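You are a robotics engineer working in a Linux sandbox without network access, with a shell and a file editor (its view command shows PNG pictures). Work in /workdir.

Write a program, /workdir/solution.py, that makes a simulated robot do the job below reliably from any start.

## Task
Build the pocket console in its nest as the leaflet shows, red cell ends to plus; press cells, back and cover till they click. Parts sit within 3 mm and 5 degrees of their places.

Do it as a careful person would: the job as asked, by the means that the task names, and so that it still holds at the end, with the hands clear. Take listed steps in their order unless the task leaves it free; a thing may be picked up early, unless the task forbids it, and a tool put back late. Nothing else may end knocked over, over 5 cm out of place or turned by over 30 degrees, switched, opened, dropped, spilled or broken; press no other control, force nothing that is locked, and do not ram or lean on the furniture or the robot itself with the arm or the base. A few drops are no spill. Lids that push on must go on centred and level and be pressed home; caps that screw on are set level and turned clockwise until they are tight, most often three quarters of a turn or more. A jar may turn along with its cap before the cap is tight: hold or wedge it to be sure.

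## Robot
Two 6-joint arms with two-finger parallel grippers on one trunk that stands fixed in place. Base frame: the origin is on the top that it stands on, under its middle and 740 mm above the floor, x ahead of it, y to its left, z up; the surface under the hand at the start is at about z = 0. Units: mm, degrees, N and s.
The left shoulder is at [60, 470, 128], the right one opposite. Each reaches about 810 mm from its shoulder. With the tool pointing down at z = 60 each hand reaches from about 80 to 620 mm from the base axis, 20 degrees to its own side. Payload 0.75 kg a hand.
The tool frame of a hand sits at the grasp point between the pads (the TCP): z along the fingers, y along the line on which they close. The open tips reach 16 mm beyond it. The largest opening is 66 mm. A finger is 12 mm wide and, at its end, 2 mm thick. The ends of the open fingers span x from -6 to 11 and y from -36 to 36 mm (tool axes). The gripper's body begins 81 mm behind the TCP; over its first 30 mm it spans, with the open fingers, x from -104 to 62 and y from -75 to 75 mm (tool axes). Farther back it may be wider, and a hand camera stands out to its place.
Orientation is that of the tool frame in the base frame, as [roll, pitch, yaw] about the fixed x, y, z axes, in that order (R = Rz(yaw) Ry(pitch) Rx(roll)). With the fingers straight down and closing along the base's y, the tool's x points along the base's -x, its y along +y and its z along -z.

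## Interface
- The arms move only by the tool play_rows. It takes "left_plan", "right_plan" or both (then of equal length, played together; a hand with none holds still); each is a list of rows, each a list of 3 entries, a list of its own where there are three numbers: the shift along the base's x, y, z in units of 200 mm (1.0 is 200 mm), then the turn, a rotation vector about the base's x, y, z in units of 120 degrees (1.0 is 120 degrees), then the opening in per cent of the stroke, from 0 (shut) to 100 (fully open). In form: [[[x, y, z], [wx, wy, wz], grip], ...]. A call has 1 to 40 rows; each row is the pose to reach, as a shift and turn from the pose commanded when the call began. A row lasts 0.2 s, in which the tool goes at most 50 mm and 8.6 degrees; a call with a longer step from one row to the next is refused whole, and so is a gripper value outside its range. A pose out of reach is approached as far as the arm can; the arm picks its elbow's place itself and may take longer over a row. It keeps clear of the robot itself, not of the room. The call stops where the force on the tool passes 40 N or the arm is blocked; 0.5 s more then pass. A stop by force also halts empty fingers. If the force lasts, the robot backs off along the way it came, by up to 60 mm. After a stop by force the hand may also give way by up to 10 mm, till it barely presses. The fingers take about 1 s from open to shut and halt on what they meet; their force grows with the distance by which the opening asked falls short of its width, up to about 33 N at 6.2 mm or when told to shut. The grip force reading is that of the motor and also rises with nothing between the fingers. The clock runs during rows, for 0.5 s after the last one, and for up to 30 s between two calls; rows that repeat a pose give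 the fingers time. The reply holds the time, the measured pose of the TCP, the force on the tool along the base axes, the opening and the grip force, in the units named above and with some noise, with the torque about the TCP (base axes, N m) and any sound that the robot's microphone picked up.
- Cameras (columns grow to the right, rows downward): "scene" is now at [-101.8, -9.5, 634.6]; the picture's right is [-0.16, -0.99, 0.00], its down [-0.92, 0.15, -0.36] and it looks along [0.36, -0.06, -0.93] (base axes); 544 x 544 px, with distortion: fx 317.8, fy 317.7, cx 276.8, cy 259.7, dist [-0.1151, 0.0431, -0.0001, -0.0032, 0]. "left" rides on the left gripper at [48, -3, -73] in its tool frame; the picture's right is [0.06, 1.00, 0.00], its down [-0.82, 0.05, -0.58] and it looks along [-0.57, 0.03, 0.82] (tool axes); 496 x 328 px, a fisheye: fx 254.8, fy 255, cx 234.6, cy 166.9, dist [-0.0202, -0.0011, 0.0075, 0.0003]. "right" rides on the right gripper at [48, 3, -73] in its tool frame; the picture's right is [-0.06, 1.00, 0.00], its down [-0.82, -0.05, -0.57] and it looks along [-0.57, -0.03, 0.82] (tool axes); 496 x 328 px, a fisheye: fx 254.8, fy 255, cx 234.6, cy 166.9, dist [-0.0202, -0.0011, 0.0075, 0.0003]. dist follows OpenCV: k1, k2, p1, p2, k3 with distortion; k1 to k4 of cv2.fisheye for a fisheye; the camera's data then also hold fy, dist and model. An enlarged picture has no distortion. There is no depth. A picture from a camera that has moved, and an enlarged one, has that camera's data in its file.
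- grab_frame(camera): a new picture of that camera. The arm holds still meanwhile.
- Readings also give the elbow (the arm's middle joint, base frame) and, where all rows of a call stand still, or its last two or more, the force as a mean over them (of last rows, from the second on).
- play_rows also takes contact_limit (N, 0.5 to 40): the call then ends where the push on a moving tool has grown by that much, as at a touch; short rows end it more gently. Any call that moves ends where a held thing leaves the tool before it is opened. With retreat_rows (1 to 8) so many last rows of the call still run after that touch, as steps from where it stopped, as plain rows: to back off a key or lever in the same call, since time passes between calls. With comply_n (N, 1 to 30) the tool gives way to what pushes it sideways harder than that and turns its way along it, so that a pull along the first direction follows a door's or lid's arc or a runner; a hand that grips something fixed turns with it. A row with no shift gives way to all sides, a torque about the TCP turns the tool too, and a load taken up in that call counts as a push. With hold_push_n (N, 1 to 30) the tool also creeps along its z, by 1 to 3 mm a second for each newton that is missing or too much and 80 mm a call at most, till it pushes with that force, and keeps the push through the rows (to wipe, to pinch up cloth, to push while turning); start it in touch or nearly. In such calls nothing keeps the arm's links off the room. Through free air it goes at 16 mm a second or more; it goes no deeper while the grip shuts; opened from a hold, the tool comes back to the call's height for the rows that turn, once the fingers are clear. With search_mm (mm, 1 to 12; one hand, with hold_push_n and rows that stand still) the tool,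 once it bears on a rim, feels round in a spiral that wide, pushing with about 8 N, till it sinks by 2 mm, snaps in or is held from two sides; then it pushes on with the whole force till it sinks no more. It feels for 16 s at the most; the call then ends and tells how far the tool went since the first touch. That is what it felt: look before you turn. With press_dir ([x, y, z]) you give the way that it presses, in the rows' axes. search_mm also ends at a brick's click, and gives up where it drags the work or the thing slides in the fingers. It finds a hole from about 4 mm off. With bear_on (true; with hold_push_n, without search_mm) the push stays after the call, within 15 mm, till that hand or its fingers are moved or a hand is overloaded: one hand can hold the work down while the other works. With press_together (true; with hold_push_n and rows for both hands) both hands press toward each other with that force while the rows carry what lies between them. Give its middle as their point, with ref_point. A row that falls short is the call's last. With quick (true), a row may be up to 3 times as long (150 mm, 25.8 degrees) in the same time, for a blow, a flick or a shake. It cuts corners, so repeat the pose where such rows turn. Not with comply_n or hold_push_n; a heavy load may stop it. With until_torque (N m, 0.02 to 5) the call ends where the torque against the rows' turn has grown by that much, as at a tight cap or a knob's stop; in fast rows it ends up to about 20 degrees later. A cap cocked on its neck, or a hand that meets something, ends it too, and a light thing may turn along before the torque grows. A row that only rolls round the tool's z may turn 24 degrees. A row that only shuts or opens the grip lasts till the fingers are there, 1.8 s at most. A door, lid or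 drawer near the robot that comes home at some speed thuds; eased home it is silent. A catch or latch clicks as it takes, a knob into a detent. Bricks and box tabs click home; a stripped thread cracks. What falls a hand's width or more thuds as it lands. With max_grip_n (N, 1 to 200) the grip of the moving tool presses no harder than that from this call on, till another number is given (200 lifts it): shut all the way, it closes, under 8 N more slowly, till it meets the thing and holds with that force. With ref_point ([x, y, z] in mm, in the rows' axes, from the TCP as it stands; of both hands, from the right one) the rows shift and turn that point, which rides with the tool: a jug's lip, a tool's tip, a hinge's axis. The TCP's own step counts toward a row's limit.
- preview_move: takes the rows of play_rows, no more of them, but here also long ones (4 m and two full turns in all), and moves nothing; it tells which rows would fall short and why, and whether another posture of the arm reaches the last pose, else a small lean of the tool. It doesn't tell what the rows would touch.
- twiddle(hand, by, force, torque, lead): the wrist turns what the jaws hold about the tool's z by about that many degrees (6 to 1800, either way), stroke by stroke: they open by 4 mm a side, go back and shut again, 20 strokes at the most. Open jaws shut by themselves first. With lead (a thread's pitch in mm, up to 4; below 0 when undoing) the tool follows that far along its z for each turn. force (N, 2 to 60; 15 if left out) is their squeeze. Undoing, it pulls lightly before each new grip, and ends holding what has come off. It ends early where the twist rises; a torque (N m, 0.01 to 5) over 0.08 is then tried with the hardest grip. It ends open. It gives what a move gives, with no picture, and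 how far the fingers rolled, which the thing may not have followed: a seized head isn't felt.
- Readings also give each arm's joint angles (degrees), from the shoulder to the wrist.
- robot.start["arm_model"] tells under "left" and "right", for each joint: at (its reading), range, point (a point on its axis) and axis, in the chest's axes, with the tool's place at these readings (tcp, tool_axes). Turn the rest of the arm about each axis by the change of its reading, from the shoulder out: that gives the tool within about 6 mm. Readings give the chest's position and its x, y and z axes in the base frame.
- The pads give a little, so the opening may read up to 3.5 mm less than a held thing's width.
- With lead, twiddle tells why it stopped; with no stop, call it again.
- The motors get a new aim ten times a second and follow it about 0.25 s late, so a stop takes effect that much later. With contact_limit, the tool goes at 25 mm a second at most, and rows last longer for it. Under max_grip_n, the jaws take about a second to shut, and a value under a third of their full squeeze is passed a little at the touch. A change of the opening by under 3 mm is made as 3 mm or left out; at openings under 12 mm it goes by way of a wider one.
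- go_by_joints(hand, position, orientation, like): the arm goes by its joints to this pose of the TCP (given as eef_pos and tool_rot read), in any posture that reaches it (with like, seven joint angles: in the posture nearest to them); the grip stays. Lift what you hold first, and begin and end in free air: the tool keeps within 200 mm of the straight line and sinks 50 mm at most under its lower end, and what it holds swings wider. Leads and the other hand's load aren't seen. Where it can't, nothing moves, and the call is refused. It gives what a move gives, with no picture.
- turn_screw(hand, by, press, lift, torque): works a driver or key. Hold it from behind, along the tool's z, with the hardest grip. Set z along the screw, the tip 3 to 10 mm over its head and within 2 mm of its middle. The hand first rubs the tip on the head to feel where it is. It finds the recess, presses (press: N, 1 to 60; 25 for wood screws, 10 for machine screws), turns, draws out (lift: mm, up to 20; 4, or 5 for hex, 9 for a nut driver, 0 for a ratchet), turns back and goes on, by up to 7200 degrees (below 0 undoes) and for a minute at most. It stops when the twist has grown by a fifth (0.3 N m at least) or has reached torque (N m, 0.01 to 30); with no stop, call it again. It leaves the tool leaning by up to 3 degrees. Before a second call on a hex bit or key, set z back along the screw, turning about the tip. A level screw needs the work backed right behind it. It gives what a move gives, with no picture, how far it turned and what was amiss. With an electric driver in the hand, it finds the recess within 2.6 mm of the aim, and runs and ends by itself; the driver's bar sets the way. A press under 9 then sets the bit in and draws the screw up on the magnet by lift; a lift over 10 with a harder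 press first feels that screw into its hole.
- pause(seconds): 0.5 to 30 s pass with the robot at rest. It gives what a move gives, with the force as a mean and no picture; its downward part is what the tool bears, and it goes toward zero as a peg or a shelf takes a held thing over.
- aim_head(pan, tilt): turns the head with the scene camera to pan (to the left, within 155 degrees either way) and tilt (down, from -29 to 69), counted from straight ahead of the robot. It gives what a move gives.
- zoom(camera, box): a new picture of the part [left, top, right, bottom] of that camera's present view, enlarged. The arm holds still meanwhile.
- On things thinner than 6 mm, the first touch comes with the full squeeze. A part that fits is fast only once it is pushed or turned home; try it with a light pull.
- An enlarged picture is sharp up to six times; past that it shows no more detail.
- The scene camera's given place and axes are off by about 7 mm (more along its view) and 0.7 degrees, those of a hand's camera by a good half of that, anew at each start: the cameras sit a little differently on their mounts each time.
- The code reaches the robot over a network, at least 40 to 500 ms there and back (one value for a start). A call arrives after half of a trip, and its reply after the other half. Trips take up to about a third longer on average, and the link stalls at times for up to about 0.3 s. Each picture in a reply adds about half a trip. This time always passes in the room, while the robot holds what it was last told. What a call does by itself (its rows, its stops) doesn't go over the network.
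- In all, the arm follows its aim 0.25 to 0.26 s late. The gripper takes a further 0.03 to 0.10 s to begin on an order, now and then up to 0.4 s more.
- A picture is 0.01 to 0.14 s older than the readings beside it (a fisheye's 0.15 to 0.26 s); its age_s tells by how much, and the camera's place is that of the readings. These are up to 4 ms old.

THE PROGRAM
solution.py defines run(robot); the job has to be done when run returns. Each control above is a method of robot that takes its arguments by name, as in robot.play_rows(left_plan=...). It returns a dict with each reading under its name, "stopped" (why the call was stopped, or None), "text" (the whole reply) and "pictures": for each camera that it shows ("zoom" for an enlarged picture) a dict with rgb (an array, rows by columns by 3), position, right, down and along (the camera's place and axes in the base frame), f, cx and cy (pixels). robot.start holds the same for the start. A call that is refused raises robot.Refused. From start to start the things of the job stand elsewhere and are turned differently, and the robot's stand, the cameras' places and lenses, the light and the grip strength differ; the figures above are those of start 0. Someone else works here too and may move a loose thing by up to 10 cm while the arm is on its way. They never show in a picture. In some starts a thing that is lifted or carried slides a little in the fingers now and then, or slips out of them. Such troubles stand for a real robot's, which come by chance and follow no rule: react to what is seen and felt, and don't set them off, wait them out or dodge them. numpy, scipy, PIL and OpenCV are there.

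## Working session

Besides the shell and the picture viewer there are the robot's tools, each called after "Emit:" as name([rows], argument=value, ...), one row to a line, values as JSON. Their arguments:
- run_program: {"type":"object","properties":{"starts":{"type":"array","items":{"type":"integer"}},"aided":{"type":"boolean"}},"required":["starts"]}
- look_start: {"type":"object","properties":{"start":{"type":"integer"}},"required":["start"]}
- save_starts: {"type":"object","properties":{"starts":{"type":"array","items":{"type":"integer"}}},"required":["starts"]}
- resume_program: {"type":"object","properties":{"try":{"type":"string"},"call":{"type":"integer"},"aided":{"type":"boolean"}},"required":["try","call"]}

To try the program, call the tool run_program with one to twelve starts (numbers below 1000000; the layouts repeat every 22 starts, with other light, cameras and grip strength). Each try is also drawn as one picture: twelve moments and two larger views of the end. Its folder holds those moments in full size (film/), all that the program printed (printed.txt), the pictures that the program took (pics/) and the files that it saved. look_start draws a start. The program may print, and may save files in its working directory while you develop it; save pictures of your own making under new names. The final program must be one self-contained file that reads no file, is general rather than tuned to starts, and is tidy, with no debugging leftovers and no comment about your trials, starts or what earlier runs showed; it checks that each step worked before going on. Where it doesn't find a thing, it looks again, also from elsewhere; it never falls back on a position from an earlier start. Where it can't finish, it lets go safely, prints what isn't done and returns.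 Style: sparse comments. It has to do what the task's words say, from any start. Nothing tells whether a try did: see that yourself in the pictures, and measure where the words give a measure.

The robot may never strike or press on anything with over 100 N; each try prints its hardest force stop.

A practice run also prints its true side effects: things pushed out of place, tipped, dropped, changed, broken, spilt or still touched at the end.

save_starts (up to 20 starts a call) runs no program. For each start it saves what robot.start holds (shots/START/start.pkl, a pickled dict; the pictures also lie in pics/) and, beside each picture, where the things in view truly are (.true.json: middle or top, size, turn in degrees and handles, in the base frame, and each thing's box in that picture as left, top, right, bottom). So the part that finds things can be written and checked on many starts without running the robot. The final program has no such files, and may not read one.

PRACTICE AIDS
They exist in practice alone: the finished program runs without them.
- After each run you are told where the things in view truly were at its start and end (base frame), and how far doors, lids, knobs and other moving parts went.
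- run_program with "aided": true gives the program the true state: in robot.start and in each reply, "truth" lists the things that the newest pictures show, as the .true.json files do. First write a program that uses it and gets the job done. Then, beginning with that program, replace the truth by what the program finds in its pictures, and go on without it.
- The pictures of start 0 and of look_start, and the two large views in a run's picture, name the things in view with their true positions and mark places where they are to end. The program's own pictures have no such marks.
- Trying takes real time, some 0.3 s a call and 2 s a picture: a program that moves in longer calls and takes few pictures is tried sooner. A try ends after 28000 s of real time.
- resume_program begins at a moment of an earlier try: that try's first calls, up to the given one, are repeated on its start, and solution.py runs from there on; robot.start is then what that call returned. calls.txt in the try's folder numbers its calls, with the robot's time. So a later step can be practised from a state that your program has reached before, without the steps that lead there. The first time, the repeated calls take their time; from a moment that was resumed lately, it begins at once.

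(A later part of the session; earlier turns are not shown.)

Emit:
run_program(starts=[20,21,42,43,64,65,67,69,70,71,72,73])

```text
start 20: the program ran to its end; ended at 749 s after 655 calls; force stops 0; side effects: none; picture: runs/028_start20/film.png
truly, at the start (base frame, mm): screen module middle [192.0, -219.0, 14.0], turned -90.0 degrees; small speaker middle [140.0, -189.0, 8.0], turned -93.0 degrees; cross keycap middle [44.0, -204.0, 11.0], turned 178.0 degrees; round orange keycap middle [137.0, -367.0, 6.0], turned -24.0 degrees; round teal keycap middle [143.0, -232.0, 10.0], turned 71.0 degrees; shoulder keycap middle [90.0, -231.0, 15.0], turned -90.0 degrees; shoulder keycap middle [90.0, -295.0, 15.0], turned -90.0 degrees; round contact pad middle [194.0, -325.0, 13.0], turned -90.0 degrees; oval contact pad middle [138.0, -323.0, 13.0], turned -90.0 degrees; console main board middle [142.0, 180.0, 20.0], turned -90.0 degrees; small cell middle [84.0, 134.0, 14.0], turned -90.0 degrees; small cell middle [52.0, 134.0, 14.0], turned -90.0 degrees; console back middle [216.0, 179.0, 12.0], turned -90.0 degrees; battery cover middle [68.0, 226.0, 15.0], turned -90.0 degrees; orange t-shirt middle [298.0, -530.0, 30.0], its own corners (two of the hem, then the upper outer ends) [[221.0, -510.0, 2.0], [288.0, -559.0, 5.0], [286.0, -616.0, 1.0], [243.0, -441.0, 1.0]], the middle of its top edge [396.0, -555.0, 9.0], 18% lying open; yellow cloth middle [290.0, 486.0, 16.0], its own corners [[265.0, 555.0, 1.0], [214.0, 472.0, 1.0], [344.0, 367.0, 1.0], [384.0, 545.0, 1.0]], 34% lying open
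truly, at the end (base frame, mm): screen module middle [170.0, -30.0, 26.0], turned -90.0 degrees; small speaker middle [154.0, 17.0, 26.0], turned -164.0 degrees; cross keycap middle [44.0, -204.0, 11.0], turned 178.0 degrees; round orange keycap middle [137.0, -367.0, 6.0], turned -24.0 degrees; round teal keycap middle [179.0, 12.0, 23.0], turned 179.0 degrees; shoulder keycap middle [90.0, -231.0, 15.0], turned -90.0 degrees; shoulder keycap middle [90.0, -295.0, 15.0], turned -90.0 degrees; round contact pad middle [194.0, -325.0, 13.0], turned -90.0 degrees; oval contact pad middle [138.0, -323.0, 13.0], turned -90.0 degrees; console main board middle [142.0, 180.0, 20.0], turned -90.0 degrees; small cell middle [84.0, 134.0, 14.0], turned -90.0 degrees; small cell middle [52.0, 134.0, 14.0], turned -90.0 degrees; console back middle [216.0, 179.0, 12.0], turned -90.0 degrees; battery cover middle [68.0, 226.0, 15.0], turned -90.0 degrees; key tray middle [140.0, -265.0, 15.0], turned -90.0 degrees; yellow cloth middle [290.0, 486.0, 16.0], its own corners [[265.0, 555.0, 1.0], [214.0, 472.0, 1.0], [344.0, 367.0, 1.0], [384.0, 545.0, 1.0]], 34% lying open
Stopped because there is no way to take hold of the orange key. Not fitted: orange key, cross key, left shoulder key, right shoulder key, oval pad, round pad, board, far cell, near cell, back, cover.

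start 21: the program ran to its end; ended at 2470 s after 2066 calls; force stops 0; side effects: none; picture: runs/028_start21/film.png
truly, at the start (base frame, mm): screen module middle [192.0, -219.0, 14.0], turned -90.0 degrees; small speaker middle [108.0, -181.0, 11.0], turned -139.0 degrees; cross keycap middle [57.0, -253.0, 14.0], turned -149.0 degrees; round orange keycap middle [189.0, -172.0, 16.0], turned -12.0 degrees; round teal keycap middle [66.0, -350.0, 10.0], turned 71.0 degrees; shoulder keycap middle [90.0, -231.0, 15.0], turned -90.0 degrees; shoulder keycap middle [90.0, -295.0, 15.0], turned -90.0 degrees; round contact pad middle [194.0, -325.0, 13.0], turned -90.0 degrees; oval contact pad middle [138.0, -323.0, 13.0], turned -90.0 degrees; console main board middle [140.0, 201.0, 20.0], turned -93.0 degrees; small cell middle [80.0, 158.0, 14.0], turned -93.0 degrees; small cell middle [48.0, 160.0, 14.0], turned -93.0 degrees; console back middle [214.0, 197.0, 12.0], turned -93.0 degrees; battery cover middle [69.0, 251.0, 15.0], turned -93.0 degrees; pocket console leaflet middle [429.0, -96.0, 133.0], turned -96.0 degrees; console face middle [170.0, -30.0, 29.0], turned -90.0 degrees
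truly, at the end (base frame, mm): console back middle [170.0, -29.0, 40.0], turned -90.0 degrees; battery cover middle [170.0, -29.0, 50.0], turned -90.0 degrees; key tray middle [140.0, -265.0, 15.0], turned -90.0 degrees; board tray middle [139.0, 201.0, 15.0], turned -93.0 degrees; yellow cloth middle [289.0, 487.0, 16.0], its own corners [[265.0, 555.0, 1.0], [214.0, 472.0, 1.0], [344.0, 367.0, 1.0], [384.0, 545.0, 1.0]], 34% lying open; orange t-shirt middle [299.0, -530.0, 30.0], its own corners (two of the hem, then the upper outer ends) [[221.0, -509.0, 2.0], [288.0, -559.0, 5.0], [286.0, -615.0, 1.0], [243.0, -441.0, 1.0]], the middle of its top edge [396.0, -555.0, 9.0], 18% lying open; pocket console leaflet middle [429.0, -96.0, 133.0], turned -96.0 degrees; console face middle [170.0, -29.0, 29.0], turned -90.0 degrees; assembly nest middle [170.0, -30.0, 13.0], turned -90.0 degrees; teal handheld middle [220.0, 660.0, 9.0], turned 0.0 degrees

start 42: the program ran to its end; ended at 905 s after 664 calls; force stops 0; side effects: none; picture: runs/028_start42/film.png
truly, at the start (base frame, mm): screen module middle [192.0, -219.0, 14.0], turned -90.0 degrees; small speaker middle [140.0, -189.0, 8.0], turned -93.0 degrees; cross keycap middle [44.0, -204.0, 11.0], turned 178.0 degrees; round orange keycap middle [137.0, -367.0, 6.0], turned -24.0 degrees; round teal keycap middle [143.0, -232.0, 10.0], turned 71.0 degrees; shoulder keycap middle [90.0, -231.0, 15.0], turned -90.0 degrees; shoulder keycap middle [90.0, -295.0, 15.0], turned -90.0 degrees; round contact pad middle [194.0, -325.0, 13.0], turned -90.0 degrees; oval contact pad middle [138.0, -323.0, 13.0], turned -90.0 degrees; console main board middle [142.0, 180.0,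 20.0], turned -90.0 degrees; small cell middle [84.0, 134.0, 14.0], turned -90.0 degrees; small cell middle [52.0, 134.0, 14.0], turned -90.0 degrees; console back middle [216.0, 179.0, 12.0], turned -90.0 degrees; battery cover middle [68.0, 226.0, 15.0], turned -90.0 degrees; yellow cloth middle [290.0, 486.0, 16.0], its own corners [[265.0, 555.0, 1.0], [214.0, 472.0, 1.0], [344.0, 367.0, 1.0], [384.0, 545.0, 1.0]], 34% lying open; teal handheld middle [220.0, 660.0, 9.0], turned 0.0 degrees
truly, at the end (base frame, mm): screen module middle [171.0, -31.0, 26.0], turned -90.0 degrees; small speaker middle [155.0, 17.0, 26.0], turned -142.0 degrees; cross keycap middle [44.0, -204.0, 11.0], turned 178.0 degrees; round orange keycap middle [137.0, -367.0, 6.0], turned -24.0 degrees; round teal keycap middle [180.0, 12.0, 23.0], turned 175.0 degrees; shoulder keycap middle [89.0, -231.0, 15.0], turned -90.0 degrees; shoulder keycap middle [89.0, -295.0, 15.0], turned -90.0 degrees; round contact pad middle [194.0, -325.0, 13.0], turned -90.0 degrees; oval contact pad middle [138.0, -323.0, 13.0], turned -90.0 degrees; console main board middle [142.0, 180.0, 20.0], turned -90.0 degrees; small cell middle [84.0, 134.0, 14.0], turned -90.0 degrees; small cell middle [52.0, 134.0, 14.0], turned -90.0 degrees; console back middle [216.0, 179.0, 12.0], turned -90.0 degrees; battery cover middle [68.0, 226.0, 15.0], turned -90.0 degrees; key tray middle [140.0, -265.0, 15.0], turned -90.0 degrees; yellow cloth middle [290.0, 486.0, 16.0], its own corners [[265.0, 555.0, 1.0], [214.0, 472.0, 1.0], [344.0, 367.0, 1.0], [384.0, 545.0, 1.0]], 34% lying open
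Stopped because there is no way to take hold of the orange key. Not fitted: orange key, cross key, left shoulder key, right shoulder key, oval pad, round pad, board, far cell, near cell, back, cover.

start 43: the program ran to its end; ended at 1574 s after 1233 calls; force stops 0; side effects: none; picture: runs/028_start43/film.png
truly, at the start (base frame, mm): screen module middle [192.0, -219.0, 14.0], turned -90.0 degrees; small speaker middle [108.0, -181.0, 11.0], turned -139.0 degrees; cross keycap middle [57.0, -253.0, 14.0], turned -149.0 degrees; round orange keycap middle [189.0, -172.0, 16.0], turned -12.0 degrees; round teal keycap middle [66.0, -350.0, 10.0], turned 71.0 degrees; shoulder keycap middle [90.0, -231.0, 15.0], turned -90.0 degrees; shoulder keycap middle [90.0, -295.0, 15.0], turned -90.0 degrees; round contact pad middle [194.0, -325.0, 13.0], turned -90.0 degrees; oval contact pad middle [138.0, -323.0, 13.0], turned -90.0 degrees; console main board middle [140.0, 201.0, 20.0], turned -93.0 degrees; small cell middle [80.0, 158.0, 14.0], turned -93.0 degrees; small cell middle [48.0, 160.0, 14.0], turned -93.0 degrees; console back middle [214.0, 197.0, 12.0], turned -93.0 degrees; battery cover middle [69.0, 251.0, 15.0], turned -93.0 degrees; pocket console leaflet middle [429.0, -96.0, 133.0], turned -96.0 degrees; yellow cloth middle [289.0, 487.0, 16.0], its own corners [[265.0, 555.0, 1.0], [214.0, 472.0, 1.0], [344.0, 367.0, 1.0], [384.0, 545.0, 1.0]], 34% lying open
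truly, at the end (base frame, mm): console back middle [170.0, -29.0, 40.0], turned -90.0 degrees; battery cover middle [170.0, -29.0, 50.0], turned -90.0 degrees; key tray middle [140.0, -265.0, 15.0], turned -90.0 degrees; board tray middle [139.0, 201.0, 15.0], turned -93.0 degrees; yellow cloth middle [289.0, 487.0, 16.0], its own corners [[265.0, 555.0, 1.0], [214.0, 472.0, 1.0], [344.0, 367.0, 1.0], [384.0, 545.0, 1.0]], 34% lying open; orange t-shirt middle [299.0, -530.0, 30.0], its own corners (two of the hem, then the upper outer ends) [[221.0, -509.0, 2.0], [288.0, -559.0, 5.0], [286.0, -615.0, 1.0], [243.0, -441.0, 1.0]], the middle of its top edge [396.0, -555.0, 9.0], 18% lying open; pocket console leaflet middle [429.0, -96.0, 133.0], turned -96.0 degrees; console face middle [170.0, -29.0, 29.0], turned -90.0 degrees; assembly nest middle [170.0, -30.0, 13.0], turned -90.0 degrees; teal handheld middle [220.0, 660.0, 9.0], turned 0.0 degrees

start 64: the program ran to its end; ended at 759 s after 669 calls; force stops 0; side effects: none; picture: runs/028_start64/film.png
truly, at the start (base frame, mm): screen module middle [192.0, -219.0, 14.0], turned -90.0 degrees; small speaker middle [140.0, -189.0, 8.0], turned -93.0 degrees; cross keycap middle [44.0, -204.0, 11.0], turned 178.0 degrees; round orange keycap middle [137.0, -367.0, 6.0], turned -24.0 degrees; round teal keycap middle [143.0, -232.0, 10.0], turned 71.0 degrees; shoulder keycap middle [90.0, -231.0, 15.0], turned -90.0 degrees; shoulder keycap middle [90.0, -295.0, 15.0], turned -90.0 degrees; round contact pad middle [194.0, -325.0, 13.0], turned -90.0 degrees; oval contact pad middle [138.0, -323.0, 13.0], turned -90.0 degrees; console main board middle [142.0, 180.0,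 20.0], turned -90.0 degrees; small cell middle [83.0, 134.0, 14.0], turned -90.0 degrees; small cell middle [51.0, 134.0, 14.0], turned -90.0 degrees; console back middle [216.0, 179.0, 12.0], turned -90.0 degrees; battery cover middle [68.0, 226.0, 15.0], turned -90.0 degrees; yellow cloth middle [289.0, 487.0, 16.0], its own corners [[265.0, 555.0, 1.0], [214.0, 472.0, 1.0], [344.0, 367.0, 1.0], [384.0, 545.0, 1.0]], 34% lying open; teal handheld middle [220.0, 660.0, 9.0], turned 0.0 degrees
truly, at the end (base frame, mm): screen module middle [170.0, -31.0, 26.0], turned -90.0 degrees; small speaker middle [154.0, 16.0, 26.0], turned -158.0 degrees; cross keycap middle [44.0, -204.0, 11.0], turned 178.0 degrees; round orange keycap middle [137.0, -367.0, 6.0], turned -24.0 degrees; round teal keycap middle [179.0, 11.0, 23.0], turned 163.0 degrees; shoulder keycap middle [90.0, -231.0, 15.0], turned -90.0 degrees; shoulder keycap middle [90.0, -295.0, 15.0], turned -90.0 degrees; round contact pad middle [194.0, -325.0, 13.0], turned -90.0 degrees; oval contact pad middle [138.0, -323.0, 13.0], turned -90.0 degrees; console main board middle [142.0, 180.0, 20.0], turned -90.0 degrees; small cell middle [83.0, 134.0, 14.0], turned -90.0 degrees; small cell middle [51.0, 134.0, 14.0], turned -90.0 degrees; console back middle [216.0, 179.0, 12.0], turned -90.0 degrees; battery cover middle [68.0, 226.0, 15.0], turned -90.0 degrees; key tray middle [140.0, -265.0, 15.0], turned -90.0 degrees; yellow cloth middle [289.0, 487.0, 16.0], its own corners [[265.0, 555.0, 1.0], [214.0, 472.0, 1.0], [344.0, 367.0, 1.0], [384.0, 545.0, 1.0]], 34% lying open
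Stopped because there is no way to take hold of the orange key. Not fitted: orange key, cross key, left shoulder key, right shoulder key, oval pad, round pad, board, far cell, near cell, back, cover.

start 65: the program ran to its end; ended at 1392 s after 1271 calls; force stops 1, the hardest at 40 N; side effects: none; picture: runs/028_start65/film.png
truly, at the start (base frame, mm): screen module middle [192.0, -219.0, 14.0], turned -90.0 degrees; small speaker middle [108.0, -181.0, 11.0], turned -139.0 degrees; cross keycap middle [57.0, -253.0, 14.0], turned -149.0 degrees; round orange keycap middle [189.0, -172.0, 16.0], turned -12.0 degrees; round teal keycap middle [66.0, -350.0, 10.0], turned 71.0 degrees; shoulder keycap middle [90.0, -231.0, 15.0], turned -90.0 degrees; shoulder keycap middle [90.0, -295.0, 15.0], turned -90.0 degrees; round contact pad middle [194.0, -325.0, 13.0], turned -90.0 degrees; oval contact pad middle [138.0, -323.0, 13.0], turned -90.0 degrees; console main board middle [141.0, 201.0, 20.0], turned -93.0 degrees; small cell middle [80.0, 158.0, 14.0], turned -93.0 degrees; small cell middle [48.0, 160.0, 14.0], turned -93.0 degrees; console back middle [214.0, 197.0, 12.0], turned -93.0 degrees; battery cover middle [69.0, 251.0, 15.0], turned -93.0 degrees; pocket console leaflet middle [429.0, -96.0, 133.0], turned -96.0 degrees; console face middle [170.0, -30.0, 29.0], turned -90.0 degrees
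truly, at the end (base frame, mm): console back middle [170.0, -30.0, 40.0], turned -90.0 degrees; battery cover middle [170.0, -30.0, 50.0], turned -90.0 degrees; key tray middle [140.0, -265.0, 15.0], turned -90.0 degrees; board tray middle [139.0, 201.0, 15.0], turned -93.0 degrees; yellow cloth middle [290.0, 486.0, 16.0], its own corners [[265.0, 555.0, 1.0], [214.0, 472.0, 1.0], [344.0, 367.0, 1.0], [384.0, 545.0, 1.0]], 34% lying open; orange t-shirt middle [298.0, -530.0, 30.0], its own corners (two of the hem, then the upper outer ends) [[221.0, -510.0, 2.0], [288.0, -559.0, 5.0], [286.0, -616.0, 1.0], [243.0, -441.0, 1.0]], the middle of its top edge [396.0, -555.0, 9.0], 18% lying open; pocket console leaflet middle [429.0, -96.0, 133.0], turned -96.0 degrees; console face middle [170.0, -30.0, 29.0], turned -90.0 degrees; assembly nest middle [170.0, -30.0, 13.0], turned -90.0 degrees; teal handheld middle [220.0, 660.0, 9.0], turned 0.0 degrees

start 67: the program ran to its end; ended at 1267 s after 1231 calls; force stops 0; side effects: none; picture: runs/028_start67/film.png
truly, at the start (base frame, mm): screen module middle [192.0, -219.0, 14.0], turned -90.0 degrees; small speaker middle [62.0, -183.0, 11.0], turned 61.0 degrees; cross keycap middle [91.0, -335.0, 10.0], turned 82.0 degrees; round orange keycap middle [136.0, -161.0, 6.0], turned -33.0 degrees; round teal keycap middle [43.0, -210.0, 6.0], turned 55.0 degrees; shoulder keycap middle [90.0, -231.0, 15.0], turned -90.0 degrees; shoulder keycap middle [90.0, -295.0, 15.0], turned -90.0 degrees; round contact pad middle [194.0, -325.0, 13.0], turned -90.0 degrees; oval contact pad middle [138.0, -323.0, 13.0], turned -90.0 degrees; console main board middle [136.0, 226.0, 20.0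], turned -93.0 degrees; small cell middle [76.0, 183.0, 14.0], turned -93.0 degrees; small cell middle [44.0, 185.0, 14.0], turned -93.0 degrees; console back middle [210.0, 222.0, 12.0], turned -93.0 degrees; battery cover middle [65.0, 276.0, 15.0], turned -93.0 degrees; pocket console leaflet middle [419.0, 84.0, 133.0], turned -91.0 degrees; console face middle [170.0, -30.0, 29.0], turned -90.0 degrees
truly, at the end (base frame, mm): console back middle [169.0, -30.0, 40.0], turned -90.0 degrees; battery cover middle [169.0, -30.0, 50.0], turned -90.0 degrees; key tray middle [140.0, -265.0, 15.0], turned -90.0 degrees; board tray middle [134.0, 226.0, 15.0], turned -93.0 degrees; yellow cloth middle [290.0, 486.0, 16.0], its own corners [[265.0, 555.0, 1.0], [214.0, 472.0, 1.0], [344.0, 367.0, 1.0], [384.0, 545.0, 1.0]], 34% lying open; orange t-shirt middle [298.0, -530.0, 30.0], its own corners (two of the hem, then the upper outer ends) [[221.0, -510.0, 2.0], [288.0, -559.0, 5.0], [286.0, -616.0, 1.0], [243.0, -441.0, 1.0]], the middle of its top edge [396.0, -555.0, 9.0], 18% lying open; pocket console leaflet middle [419.0, 84.0, 133.0], turned -91.0 degrees; console face middle [169.0, -30.0, 29.0], turned -90.0 degrees; assembly nest middle [170.0, -30.0, 13.0], turned -90.0 degrees; teal handheld middle [220.0, 660.0, 9.0], turned 0.0 degrees

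start 69: the program ran to its end; ended at 1888 s after 1420 calls; force stops 0; side effects: none; picture: runs/028_start69/film.png
truly, at the start (base frame, mm): screen module middle [195.0, -216.0, 14.0], turned -89.0 degrees; small speaker middle [110.0, -347.0, 8.0], turned 47.0 degrees; cross keycap middle [199.0, -276.0, 16.0], turned -89.0 degrees; round teal keycap middle [190.0, -160.0, 6.0], turned -10.0 degrees; shoulder keycap middle [93.0, -231.0, 15.0], turned -89.0 degrees; shoulder keycap middle [95.0, -295.0, 15.0], turned -89.0 degrees; round contact pad middle [200.0, -322.0, 13.0], turned -89.0 degrees; oval contact pad middle [144.0, -322.0, 13.0], turned -89.0 degrees; console main board middle [158.0, 196.0, 20.0], turned -83.0 degrees; small cell middle [107.0, 143.0, 14.0], turned -83.0 degrees; small cell middle [75.0, 139.0, 14.0], turned -83.0 degrees; console back middle [232.0, 206.0, 12.0], turned -83.0 degrees; battery cover middle [79.0, 232.0, 15.0], turned -83.0 degrees; pocket console leaflet middle [430.0, 23.0, 133.0], turned -85.0 degrees; console face middle [170.0, -30.0, 29.0], turned -90.0 degrees; orange t-shirt middle [298.0, -530.0, 30.0], its own corners (two of the hem, then the upper outer ends) [[221.0, -510.0, 2.0], [288.0, -559.0, 5.0], [286.0, -616.0, 1.0], [243.0, -441.0, 1.0]], the middle of its top edge [396.0, -555.0, 9.0], 18% lying open
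truly, at the end (base frame, mm): console back middle [170.0, -30.0, 40.0], turned -90.0 degrees; battery cover middle [170.0, -30.0, 50.0], turned -90.0 degrees; key tray middle [144.0, -263.0, 15.0], turned -89.0 degrees; board tray middle [157.0, 196.0, 15.0], turned -83.0 degrees; yellow cloth middle [290.0, 486.0, 16.0], its own corners [[265.0, 555.0, 1.0], [214.0, 472.0, 1.0], [344.0, 367.0, 1.0], [384.0, 545.0, 1.0]], 34% lying open; orange t-shirt middle [298.0, -530.0, 30.0], its own corners (two of the hem, then the upper outer ends) [[221.0, -510.0, 2.0], [288.0, -559.0, 5.0], [286.0, -616.0, 1.0], [243.0, -441.0, 1.0]], the middle of its top edge [396.0, -555.0, 9.0], 18% lying open; console face middle [170.0, -30.0, 29.0], turned -90.0 degrees; assembly nest middle [170.0, -30.0, 13.0], turned -90.0 degrees; teal handheld middle [220.0, 660.0, 9.0], turned 0.0 degrees; pocket console leaflet middle [430.0, 23.0, 133.0], turned -85.0 degrees; brown mailer right inner wall middle [76.0, 719.0, 2.0], turned to 0.0 degrees (shut 90.0, open 0.0)
truly, parts that move: brown mailer right inner wall turns from 90 (shut) to 0 (open) degrees: 0 at the start, 0 to 0 on the way, 0 at the end

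start 70: the program ran to its end; ended at 1443 s after 1331 calls; force stops 0; side effects: none; picture: runs/028_start70/film.png
truly, at the start (base frame, mm): screen module middle [192.0, -219.0, 14.0], turned -90.0 degrees; small speaker middle [58.0, -172.0, 14.0], turned 23.0 degrees; cross keycap middle [98.0, -162.0, 10.0], turned -178.0 degrees; round orange keycap middle [239.0, -180.0, 6.0], turned 92.0 degrees; round teal keycap middle [195.0, -297.0, 10.0], turned 91.0 degrees; shoulder keycap middle [90.0, -231.0, 15.0], turned -90.0 degrees; shoulder keycap middle [90.0, -295.0, 15.0], turned -90.0 degrees; round contact pad middle [194.0, -325.0, 13.0], turned -90.0 degrees; oval contact pad middle [138.0, -323.0, 13.0], turned -90.0 degrees; console main board middle [140.0, 185.0, 20.0], turned -93.0 degrees; small cell middle [80.0, 143.0, 14.0], turned -93.0 degrees; small cell middle [48.0, 145.0, 14.0], turned -93.0 degrees; console back middle [214.0, 181.0, 12.0], turned -93.0 degrees; battery cover middle [69.0, 236.0, 15.0], turned -93.0 degrees; pocket console leaflet middle [430.0, 20.0, 133.0], turned -87.0 degrees; console face middle [170.0, -30.0, 29.0], turned -90.0 degrees
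truly, at the end (base frame, mm): console back middle [170.0, -30.0, 40.0], turned -91.0 degrees; battery cover middle [170.0, -30.0, 50.0], turned -91.0 degrees; key tray middle [140.0, -265.0, 15.0], turned -90.0 degrees; board tray middle [138.0, 185.0, 15.0], turned -93.0 degrees; yellow cloth middle [290.0, 486.0, 16.0], its own corners [[265.0, 555.0, 1.0], [214.0, 472.0, 1.0], [344.0, 367.0, 1.0], [384.0, 545.0, 1.0]], 34% lying open; orange t-shirt middle [298.0, -530.0, 30.0], its own corners (two of the hem, then the upper outer ends) [[221.0, -510.0, 2.0], [288.0, -559.0, 5.0], [286.0, -616.0, 1.0], [243.0, -441.0, 1.0]], the middle of its top edge [396.0, -555.0, 9.0], 18% lying open; console face middle [170.0, -30.0, 29.0], turned -90.0 degrees; assembly nest middle [170.0, -30.0, 13.0], turned -90.0 degrees; teal handheld middle [220.0, 660.0, 9.0], turned 0.0 degrees; pocket console leaflet middle [430.0, 20.0, 133.0], turned -87.0 degrees

start 71: the program ran to its end; ended at 1336 s after 1242 calls; force stops 0; side effects: none; picture: runs/028_start71/film.png
truly, at the start (base frame, mm): screen module middle [189.0, -221.0, 14.0], turned -90.0 degrees; small speaker middle [170.0, -167.0, 9.0], turned -175.0 degrees; cross keycap middle [191.0, -281.0, 16.0], turned -90.0 degrees; round orange keycap middle [224.0, -163.0, 6.0], turned 91.0 degrees; round teal keycap middle [70.0, -345.0, 10.0], turned -14.0 degrees; shoulder keycap middle [86.0, -233.0, 15.0], turned -90.0 degrees; shoulder keycap middle [86.0, -297.0, 15.0], turned -90.0 degrees; round contact pad middle [191.0, -327.0, 13.0], turned -90.0 degrees; oval contact pad middle [135.0, -325.0, 13.0], turned -90.0 degrees; console main board middle [157.0, 199.0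, 20.0], turned -90.0 degrees; small cell middle [99.0, 152.0, 14.0], turned -90.0 degrees; small cell middle [67.0, 152.0, 14.0], turned -90.0 degrees; console back middle [231.0, 199.0, 12.0], turned -90.0 degrees; battery cover middle [82.0, 244.0, 15.0], turned -90.0 degrees; pocket console leaflet middle [430.0, -27.0, 133.0], turned -87.0 degrees; console face middle [170.0, -30.0, 29.0], turned -90.0 degrees
truly, at the end (base frame, mm): console back middle [170.0, -29.0, 40.0], turned -90.0 degrees; battery cover middle [170.0, -29.0, 50.0], turned -90.0 degrees; key tray middle [137.0, -267.0, 15.0], turned -90.0 degrees; board tray middle [155.0, 199.0, 15.0], turned -90.0 degrees; yellow cloth middle [289.0, 487.0, 16.0], its own corners [[265.0, 555.0, 1.0], [214.0, 472.0, 1.0], [344.0, 367.0, 1.0], [384.0, 545.0, 1.0]], 34% lying open; orange t-shirt middle [299.0, -530.0, 30.0], its own corners (two of the hem, then the upper outer ends) [[221.0, -509.0, 2.0], [288.0, -559.0, 5.0], [286.0, -615.0, 1.0], [243.0, -441.0, 1.0]], the middle of its top edge [396.0, -555.0, 9.0], 18% lying open; console face middle [170.0, -29.0, 29.0], turned -90.0 degrees; assembly nest middle [170.0, -30.0, 13.0], turned -90.0 degrees; teal handheld middle [220.0, 660.0, 9.0], turned 0.0 degrees; pocket console leaflet middle [430.0, -27.0, 133.0], turned -87.0 degrees; brown mailer right inner wall middle [76.0, 719.0, 2.0], turned to 0.0 degrees (shut 90.0, open 0.0)
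truly, parts that move: brown mailer right inner wall turns from 90 (shut) to 0 (open) degrees: 0 at the start, 0 to 0 on the way, 0 at the end

start 72: the program ran to its end; ended at 1494 s after 1277 calls; force stops 0; side effects: none; picture: runs/028_start72/film.png
truly, at the start (base frame, mm): screen module middle [192.0, -219.0, 14.0], turned -90.0 degrees; small speaker middle [61.0, -190.0, 11.0], turned -177.0 degrees; cross keycap middle [194.0, -279.0, 16.0], turned -90.0 degrees; round orange keycap middle [121.0, -217.0, 10.0], turned 68.0 degrees; round teal keycap middle [69.0, -335.0, 10.0], turned 149.0 degrees; shoulder keycap middle [90.0, -231.0, 15.0], turned -90.0 degrees; shoulder keycap middle [90.0, -295.0, 15.0], turned -90.0 degrees; round contact pad middle [194.0, -325.0, 13.0], turned -90.0 degrees; oval contact pad middle [138.0, -323.0, 13.0], turned -90.0 degrees; console main board middle [147.0, 196.0, 20.0], turned -81.0 degrees; small cell middle [97.0, 142.0, 14.0], turned -81.0 degrees; small cell middle [66.0, 137.0, 14.0], turned -81.0 degrees; console back middle [220.0, 208.0, 12.0], turned -81.0 degrees; battery cover middle [67.0, 230.0, 15.0], turned -81.0 degrees; yellow cloth middle [290.0, 486.0, 16.0], its own corners [[265.0, 555.0, 1.0], [214.0, 472.0, 1.0], [344.0, 367.0, 1.0], [384.0, 545.0, 1.0]], 34% lying open; teal handheld middle [220.0, 660.0, 9.0], turned 0.0 degrees
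truly, at the end (base frame, mm): console back middle [170.0, -30.0, 40.0], turned -90.0 degrees; battery cover middle [170.0, -30.0, 50.0], turned -90.0 degrees; key tray middle [140.0, -265.0, 15.0], turned -90.0 degrees; board tray middle [145.0, 196.0, 15.0], turned -81.0 degrees; yellow cloth middle [290.0, 486.0, 16.0], its own corners [[265.0, 555.0, 1.0], [214.0, 472.0, 1.0], [344.0, 367.0, 1.0], [384.0, 545.0, 1.0]], 34% lying open; orange t-shirt middle [298.0, -530.0, 30.0], its own corners (two of the hem, then the upper outer ends) [[221.0, -510.0, 2.0], [288.0, -559.0, 5.0], [286.0, -616.0, 1.0], [243.0, -441.0, 1.0]], the middle of its top edge [396.0, -555.0, 9.0], 18% lying open; console face middle [170.0, -30.0, 29.0], turned -90.0 degrees; pocket console leaflet middle [433.0, -83.0, 133.0], turned -81.0 degrees; assembly nest middle [170.0, -30.0, 13.0], turned -90.0 degrees; teal handheld middle [220.0, 660.0, 9.0], turned 0.0 degrees; brown mailer right inner wall middle [76.0, 719.0, 2.0], turned to 0.0 degrees (shut 90.0, open 0.0)
truly, parts that move: brown mailer right inner wall turns from 90 (shut) to 0 (open) degrees: 0 at the start, 0 to 0 on the way, 0 at the end

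start 73: the program ran to its end; ended at 1378 s after 1242 calls; force stops 0; side effects: none; picture: runs/028_start73/film.png
truly, at the start (base frame, mm): screen module middle [192.0, -219.0, 14.0], turned -90.0 degrees; small speaker middle [111.0, -178.0, 12.0], turned 36.0 degrees; cross keycap middle [57.0, -213.0, 14.0], turned 53.0 degrees; round orange keycap middle [239.0, -187.0, 6.0], turned -69.0 degrees; round teal keycap middle [65.0, -290.0, 10.0], turned -79.0 degrees; shoulder keycap middle [90.0, -231.0, 15.0], turned -90.0 degrees; shoulder keycap middle [90.0, -295.0, 15.0], turned -90.0 degrees; round contact pad middle [194.0, -325.0, 13.0], turned -90.0 degrees; oval contact pad middle [138.0, -323.0, 13.0], turned -90.0 degrees; console main board middle [151.0, 212.0, 20.0], turned -107.0 degrees; small cell middle [82.0, 185.0, 14.0], turned -107.0 degrees; small cell middle [52.0, 195.0, 14.0], turned -107.0 degrees; console back middle [227.0, 172.0, 12.0], turned 78.0 degrees; battery cover middle [94.0, 278.0, 15.0], turned -107.0 degrees; pocket console leaflet middle [426.0, -77.0, 133.0], turned -92.0 degrees; console face middle [170.0, -30.0, 29.0], turned -90.0 degrees
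truly, at the end (base frame, mm): console back middle [169.0, -30.0, 40.0], turned 90.0 degrees; battery cover middle [169.0, -30.0, 50.0], turned -90.0 degrees; key tray middle [140.0, -265.0, 15.0], turned -90.0 degrees; board tray middle [150.0, 213.0, 15.0], turned -107.0 degrees; yellow cloth middle [290.0, 486.0, 16.0], its own corners [[265.0, 555.0, 1.0], [214.0, 472.0, 1.0], [344.0, 367.0, 1.0], [384.0, 545.0, 1.0]], 34% lying open; orange t-shirt middle [298.0, -530.0, 30.0], its own corners (two of the hem, then the upper outer ends) [[221.0, -510.0, 2.0], [288.0, -559.0, 5.0], [286.0, -616.0, 1.0], [243.0, -441.0, 1.0]], the middle of its top edge [396.0, -555.0, 9.0], 18% lying open; console face middle [169.0, -30.0, 29.0], turned -90.0 degrees; pocket console leaflet middle [426.0, -77.0, 133.0], turned -92.0 degrees; assembly nest middle [170.0, -30.0, 13.0], turned -90.0 degrees; teal handheld middle [220.0, 660.0, 9.0], turned 0.0 degrees
```

View /workdir/runs/028_start20/film.png

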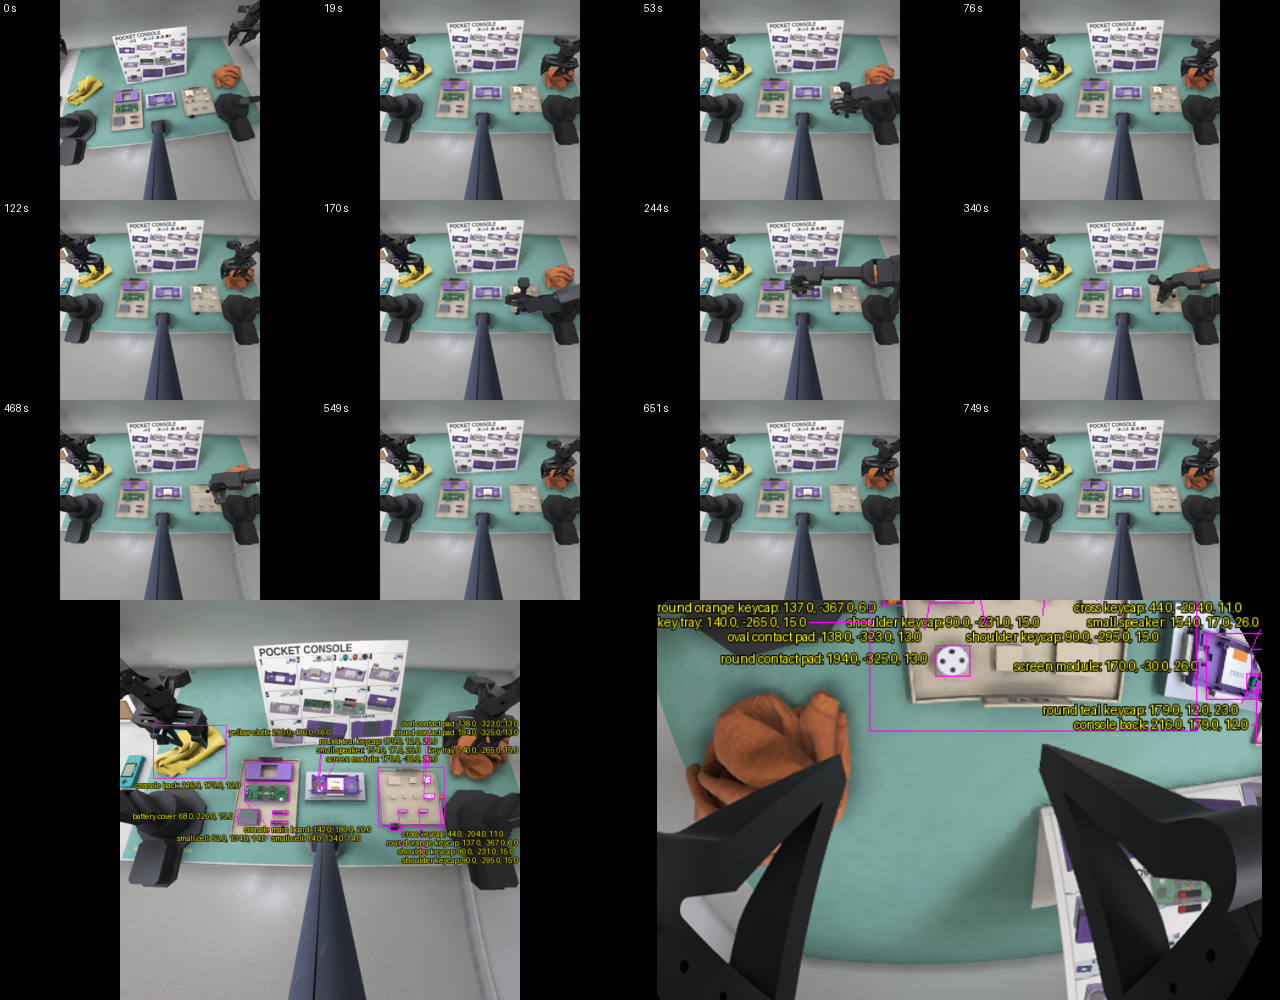

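```bash
cd /workdir; ls runs/028_start20 runs/028_start20/pics | head -20; ls runs/028_start20/pics | wc -l; tail -30 runs/028_start20/calls.txt; cat dev2.py | cut -c1-200; ls shots
```

```text
runs/028_start20:
calls.txt
film
film.png
pics
printed.txt
solution.py

runs/028_start20/pics:
000_left.json
000_left.png
000_right.json
000_right.png
000_scene.json
000_scene.png
002_scene.json
002_scene.png
010_scene.json
010_scene.png
011_zoom.json
328
626 703.8 s preview_move
627 704.0 s preview_move
628 704.2 s preview_move
629 704.4 s preview_move
630 704.7 s preview_move
631 704.9 s preview_move
632 705.1 s preview_move
633 708.0 s play_rows
634 708.9 s play_rows
635 709.1 s grab_frame
636 709.4 s zoom
637 709.8 s preview_move
638 710.0 s preview_move
639 716.6 s play_rows
640 717.5 s play_rows
641 717.7 s grab_frame
642 718.0 s zoom
643 718.5 s preview_move
644 718.9 s preview_move
645 719.5 s preview_move
646 726.4 s play_rows
647 732.1 s play_rows
648 733.0 s play_rows
649 733.1 s grab_frame
650 733.5 s zoom
651 739.5 s play_rows
652 741.0 s play_rows
653 741.3 s preview_move
654 747.5 s play_rows
655 749.1 s play_rows
import pickle,json,glob,sys,os,time
src=''.join(open(f).read() for f in sorted(glob.glob('/workdir/src/*.py')))
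open('/workdir/_all.py','w').write(src)
_d=open('/workdir/dev.py').read()
exec(compile(src,'/workdir/_all.py','exec'))
exec(_d[_d.index('def start(s)'):])
_l=open('/workdir/exp/lib0.py').read(); exec(_l[_l.index('def pack('):_l.index('def jump(')])
np.set_printoptions(precision=2,suppress=True,linewidth=200)
def truth(s):
    th={}
    for f in sorted(glob.glob(f'/workdir/shots/{s}/pics/*.true.json')):
        for t in json.load(open(f))['things']: th.setdefault((t['name'],tuple(round(c) for c in t.get('centre',[0]))),t)
    return list(th.values())
class Fx: pass
NAMES={'orange key':'round orange keycap','teal key':'round teal keycap','cross key':'cross keycap','speaker':'small speaker'}
PARTS={p.name:p for p in parts_list(Fx(),Fx(),Fx())}
SHAPES={'face':face_shape(),'key tray':key_tray_shape(),'board tray':board_tray_shape(),**{n:p.shape for n,p in PARTS.items()}}
NEST=nest_shape()
def runlog(d):
    d=d if os.path.isdir(d) else '/workdir/runs/'+d
    return pickle.load(open(d+'/log.pkl','rb'))
def getview(L,n):
    d=L['views'][n]; v=View.__new__(View); v.__dict__.update(d); v.slopes={}; v.rgb=cv2.imdecode(d['jpg'],1)[...,::-1].copy()
    v.own=[] if d['eye']=='scene' else [(jaws(round(2*d['width'])/2),d['hand'])]
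    return v
def world(v,*without):
    W=getattr(v,'world',{}); return [TABLE,FEET]+([(NEST,W['face'])] if 'face' in W else [])+[(SHAPES[n],T) for n,T in W.items() if n not in without]+v.own
def show(run,ns,names=None,size=300,cols=5,gain=1.3,fits=True,count=250):
    L=runlog(run) if isinstance(run,str) else run; ims=[]
    for n in ns:
        v=getview(L,n); F=[l for l in L['log'] if l['kind']=='fit' and n in l['views'] and l['name'] in SHAPES]
        k=size/v.size[0]; t=str(n)
        if F and fits:
            f=max(F,key=lambda l:l['score']); im=overlay(v,[(SHAPES[f['name']],f['T'])],world(v,f['name']),k=k,count=count,gain=gain); t+=f" {f['name'][:12]} {f['score']:.2f}"
        else: im=overlay(v,[],k=k,gain=gain)
        ims.append(label(im,t))
    return ims
def out(ims,cols=5):
    if os.path.exists('v/a.png'): os.remove('v/a.png')
    savepng('v/a.png',grid_im(ims,cols))
def trace(run,t0,t1,ref=None):
    L=runlog(run) if isinstance(run,str) else run; R=[l for l in L['log'] if l['kind']=='read' and t0<=l['t']<=t1]
    T0=R[0]['T']; C0=R[0]['cmd']; ref=T0[:3,3] if ref is None else np.array(ref)
    for l in R: print('%.0f'%l['t'],'at',l['T'][:3,3]-ref,'cmd',(l['cmd']@TIP)[:3,3]-(C0@TIP)[:3,3]+T0[:3,3]-ref,'rot',gap(T0,l['T'])[3:].round(1),'f',np.round(l['f']).astype(int),l['w'],l['ff'])
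def crop(v,c,r,size=300,gain=1.4):
    c=np.array(c,float); k=size/(2*r); M=np.array([[k,0,size/2-k*c[0]],[0,k,size/2-k*c[1]]]); im=cv2.warpAffine(v.rgb,M,(size,size),flags=cv2.INTER_CUBIC)
    return np.clip(255*(im/255.)**(1/gain),0,255).astype(np.uint8)
def trace2(run,t0,t1,ref,s=0,arm='right'):
    L=runlog(run) if isinstance(run,str) else run; ch=chain(start(s),arm); R=[l for l in L['log'] if l['kind']=='read' and l['arm']==arm and t0<=l['t']<=t1]; T0=R[0]['T']
    K=np.array([130.,130,227,78,100,20])
    for l in R:
        q=l['q']; T,J=ch.forward(q); J[:3]+=np.radians(np.cross(J[3:].T,T[:3,:3]@TIP[:3,3]).T); r=np.linalg.norm((T[:3,3]-ch.point[1])[:2])
        lag=ch.ik(l['cmd'],q)-q-[0,-.5-.0015*r,-.3,0,.02,0]
        print('%.0f'%l['t'],l['T'][:3,3]-ref,'lag',lag[:5],'rot',gap(T0,l['T'])[3:].round(1),'f',np.round(l['f']).astype(int),l['w'],l['ff'])
def scat(x,y,c,title='',size=350):
    im=np.full((size,size,3),255,np.uint8); x=np.asarray(x,float); y=np.asarray(y,float)
    X=25+(x-x.min())/np.ptp(x)*(size-35); Y=size-25-(y-y.min())/np.ptp(y)*(size-45)
    for a,b,k in zip(X,Y,c): cv2.circle(im,(int(a),int(b)),2,tuple(int(v) for v in k),-1)
    cv2.putText(im,f'{title} x {x.min():.0f}..{x.max():.0f} y {y.min():.0f}..{y.max():.0f}',(3,12),0,.42,(0,0,0)); return im
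0
1
10
11
12
13
14
15
16
17
18
19
2
3
4
5
6
7
8
9
```

Emit:
save_starts(starts=[20,21])

```text
shots/20: start.pkl, pics/000_scene.true.json, pics/000_right.true.json, pics/000_left.true.json
shots/21: start.pkl, pics/000_scene.true.json, pics/000_right.true.json, pics/000_left.true.json
```

```bash
cd /workdir && ls runs/028_start20/pics/*.png | tail -14; cat dev.py | cut -c1-200 | sed -n 1,60p; cat mont.py; grep -n "selfcol" *.py | cut -c1-160 | head
```

```text
runs/028_start20/pics/640_zoom.png
runs/028_start20/pics/645_right.png
runs/028_start20/pics/646_zoom.png
runs/028_start20/pics/653_right.png
runs/028_start20/pics/654_zoom.png
runs/028_start20/pics/661_zoom.png
runs/028_start20/pics/662_zoom.png
runs/028_start20/pics/663_zoom.png
runs/028_start20/pics/684_right.png
runs/028_start20/pics/685_zoom.png
runs/028_start20/pics/690_right.png
runs/028_start20/pics/691_zoom.png
runs/028_start20/pics/699_right.png
runs/028_start20/pics/700_zoom.png
import pickle,json,glob,sys,os
from scipy.optimize import least_squares
for f in ['src/a_geom.py','src/b_kin.py','src/c_cam.py','src/d_shape.py','exp/lib0.py']: exec(open('/workdir/'+f).read())
def start(s): return pickle.load(open(f'/workdir/shots/{s}/start.pkl','rb'))
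def chain(st,side): return Chain(st['arm_model'][side],pose([0,0,128]))
COL=[(200,0,0),(0,0,220),(0,150,0),(200,120,0),(150,0,150),(0,160,160)]
def plot(series,w=700,h=220,title='',dots=False,ylim=None):
    im=np.full((h,w,3),255,np.uint8)
    S=[(np.arange(len(s)),np.asarray(s)) if not isinstance(s,tuple) else (np.asarray(s[0]),np.asarray(s[1])) for s in series]
    x0=min(s[0].min() for s in S);x1=max(s[0].max() for s in S);y0=min(s[1].min() for s in S);y1=max(s[1].max() for s in S)
    if ylim: y0,y1=ylim
    f=lambda x,y:(int(50+(x-x0)/(x1-x0+1e-9)*(w-60)),int(h-18-(y-y0)/(y1-y0+1e-9)*(h-30)))
    for v in np.linspace(y0,y1,5):
        cv2.line(im,f(x0,v),f(x1,v),(220,220,220)); cv2.putText(im,f'{v:.2f}',(0,f(x0,v)[1]+3),0,.35,(0,0,0))
    for v in np.linspace(x0,x1,5): cv2.putText(im,f'{v:.2f}',(f(v,y0)[0]-20,h-3),0,.35,(0,0,0))
    for k,(x,y) in enumerate(S):
        P=[f(a,b) for a,b in zip(x,y)]
        for p in P: cv2.circle(im,p,2,COL[k%6],-1)
        if not dots: cv2.polylines(im,[np.array(P)],False,COL[k%6],1,cv2.LINE_AA)
    cv2.putText(im,title,(60,12),0,.45,(0,0,0))
    return im
def savepng(f,im): cv2.imwrite(f,np.ascontiguousarray(im[...,::-1]))
from PIL import Image
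def load(f):
    d=json.load(open(f.replace('.png','.json'))); d['rgb']=np.array(Image.open(f).convert('RGB')); return View(d)
def ortho(v,T,z,xr,yr,s=10,grid=5,vert=None):
    """picture of plane z of frame T; up=+x, left=+y"""
    xs=xr[1]-np.arange(int((xr[1]-xr[0])*s))/s; ys=yr[1]-np.arange(int((yr[1]-yr[0])*s))/s
    X,Y=np.meshgrid(xs,ys,indexing='ij'); P=np.stack([X,Y,np.full_like(X,z)],-1)
    px=v.project(apply(T,P)).astype(np.float32); im=cv2.remap(v.rgb,px,None,cv2.INTER_CUBIC)
    if grid:
        o=im.copy()
        for x in np.arange(np.ceil(xr[0]/grid)*grid,xr[1],grid):
            r=int(round((xr[1]-x)*s)); cv2.line(o,(0,r),(o.shape[1],r),(255,255,255))
        for y in np.arange(np.ceil(yr[0]/grid)*grid,yr[1],grid):
            r=int(round((yr[1]-y)*s)); cv2.line(o,(r,0),(r,o.shape[0]),(255,255,255))
        im=cv2.addWeighted(im,.75,o,.25,0)
        for x in np.arange(np.ceil(xr[0]/grid)*grid,xr[1],grid): cv2.putText(im,f'{x:g}',(0,int((xr[1]-x)*s)+4),0,.38,(255,255,0))
        for y in np.arange(np.ceil(yr[0]/grid)*grid,yr[1],grid): cv2.putText(im,f'{y:g}',(int((yr[1]-y)*s)-8,10),0,.38,(255,255,0))
    return im
def overlay(v,bodies,others=(),k=1,count=1500,gain=1.0,match=True,im=None):
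    if im is None: im=cv2.resize(np.clip(255*(v.rgb/255.)**(1/gain),0,255).astype(np.uint8),None,fx=k,fy=k,interpolation=cv2.INTER_CUBIC)
    for i,(sh,T) in enumerate(bodies):
        if not len(sh.edges): continue
        t=Trace(v,sh,T,[b for j,b in enumerate(bodies) if j!=i]+list(others),count)
        if not len(t.points): continue
        off=t.match(T,2.5); px,_=t.place(T)
        for p,o,s in zip(px,off,t.strength):
            q=(p+.5)*k-.5; cv2.circle(im,(int(q[0]*8),int(q[1]*8)),5,(255,255,0) if (abs(o)<1.2 and s>.3) else (255,0,0),-1,cv2.LINE_AA,3)
    return im
def grid_im(ims,cols):
    h=max(i.shape[0] for i in ims);w=max(i.shape[1] for i in ims); rows=-(-len(ims)//cols); M=np.zeros((h*rows,w*cols,3),np.uint8)
    for k,i in enumerate(ims): M[k//cols*h:k//cols*h+i.shape[0],k%cols*w:k%cols*w+i.shape[1]]=i
    return M
def label(im,t): cv2.putText(im,t,(3,im.shape[0]-6),0,.45,(255,255,255),1,cv2.LINE_AA); return im
def pics(run,pred=lambda t:True):
    L=pickle.load(open(f'/workdir/runs/{run}/log.pkl','rb')); out=[]
    for l in L:
        if l.get('pics') and 'tag' in l and pred(l['tag']):
            v=unpack(list(l['pics'].values())[0]); v.tag=l['tag']; v.n=l['n']; v.log=l; out.append(v)
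import sys
from PIL import Image, ImageDraw
def mont(files,out,cols=3,scale=1.0,label=True):
    ims=[Image.open(f).convert('RGB') for f in files]
    w=max(i.width for i in ims); h=max(i.height for i in ims)
    w=int(w*scale); h=int(h*scale)
    rows=(len(ims)+cols-1)//cols
    M=Image.new('RGB',(w*cols,h*rows))
    for k,i in enumerate(ims):
        i=i.resize((int(i.width*scale),int(i.height*scale)),Image.LANCZOS)
        if label: ImageDraw.Draw(i).text((2,2),'/'.join(files[k].replace('/pics','').split('/')[-2:]),fill=(255,255,0))
        M.paste(i,((k%cols)*w,(k//cols)*h))
    M.save(out)
if __name__=='__main__':
    mont(sys.argv[4:],sys.argv[1],int(sys.argv[2]),float(sys.argv[3]))
```

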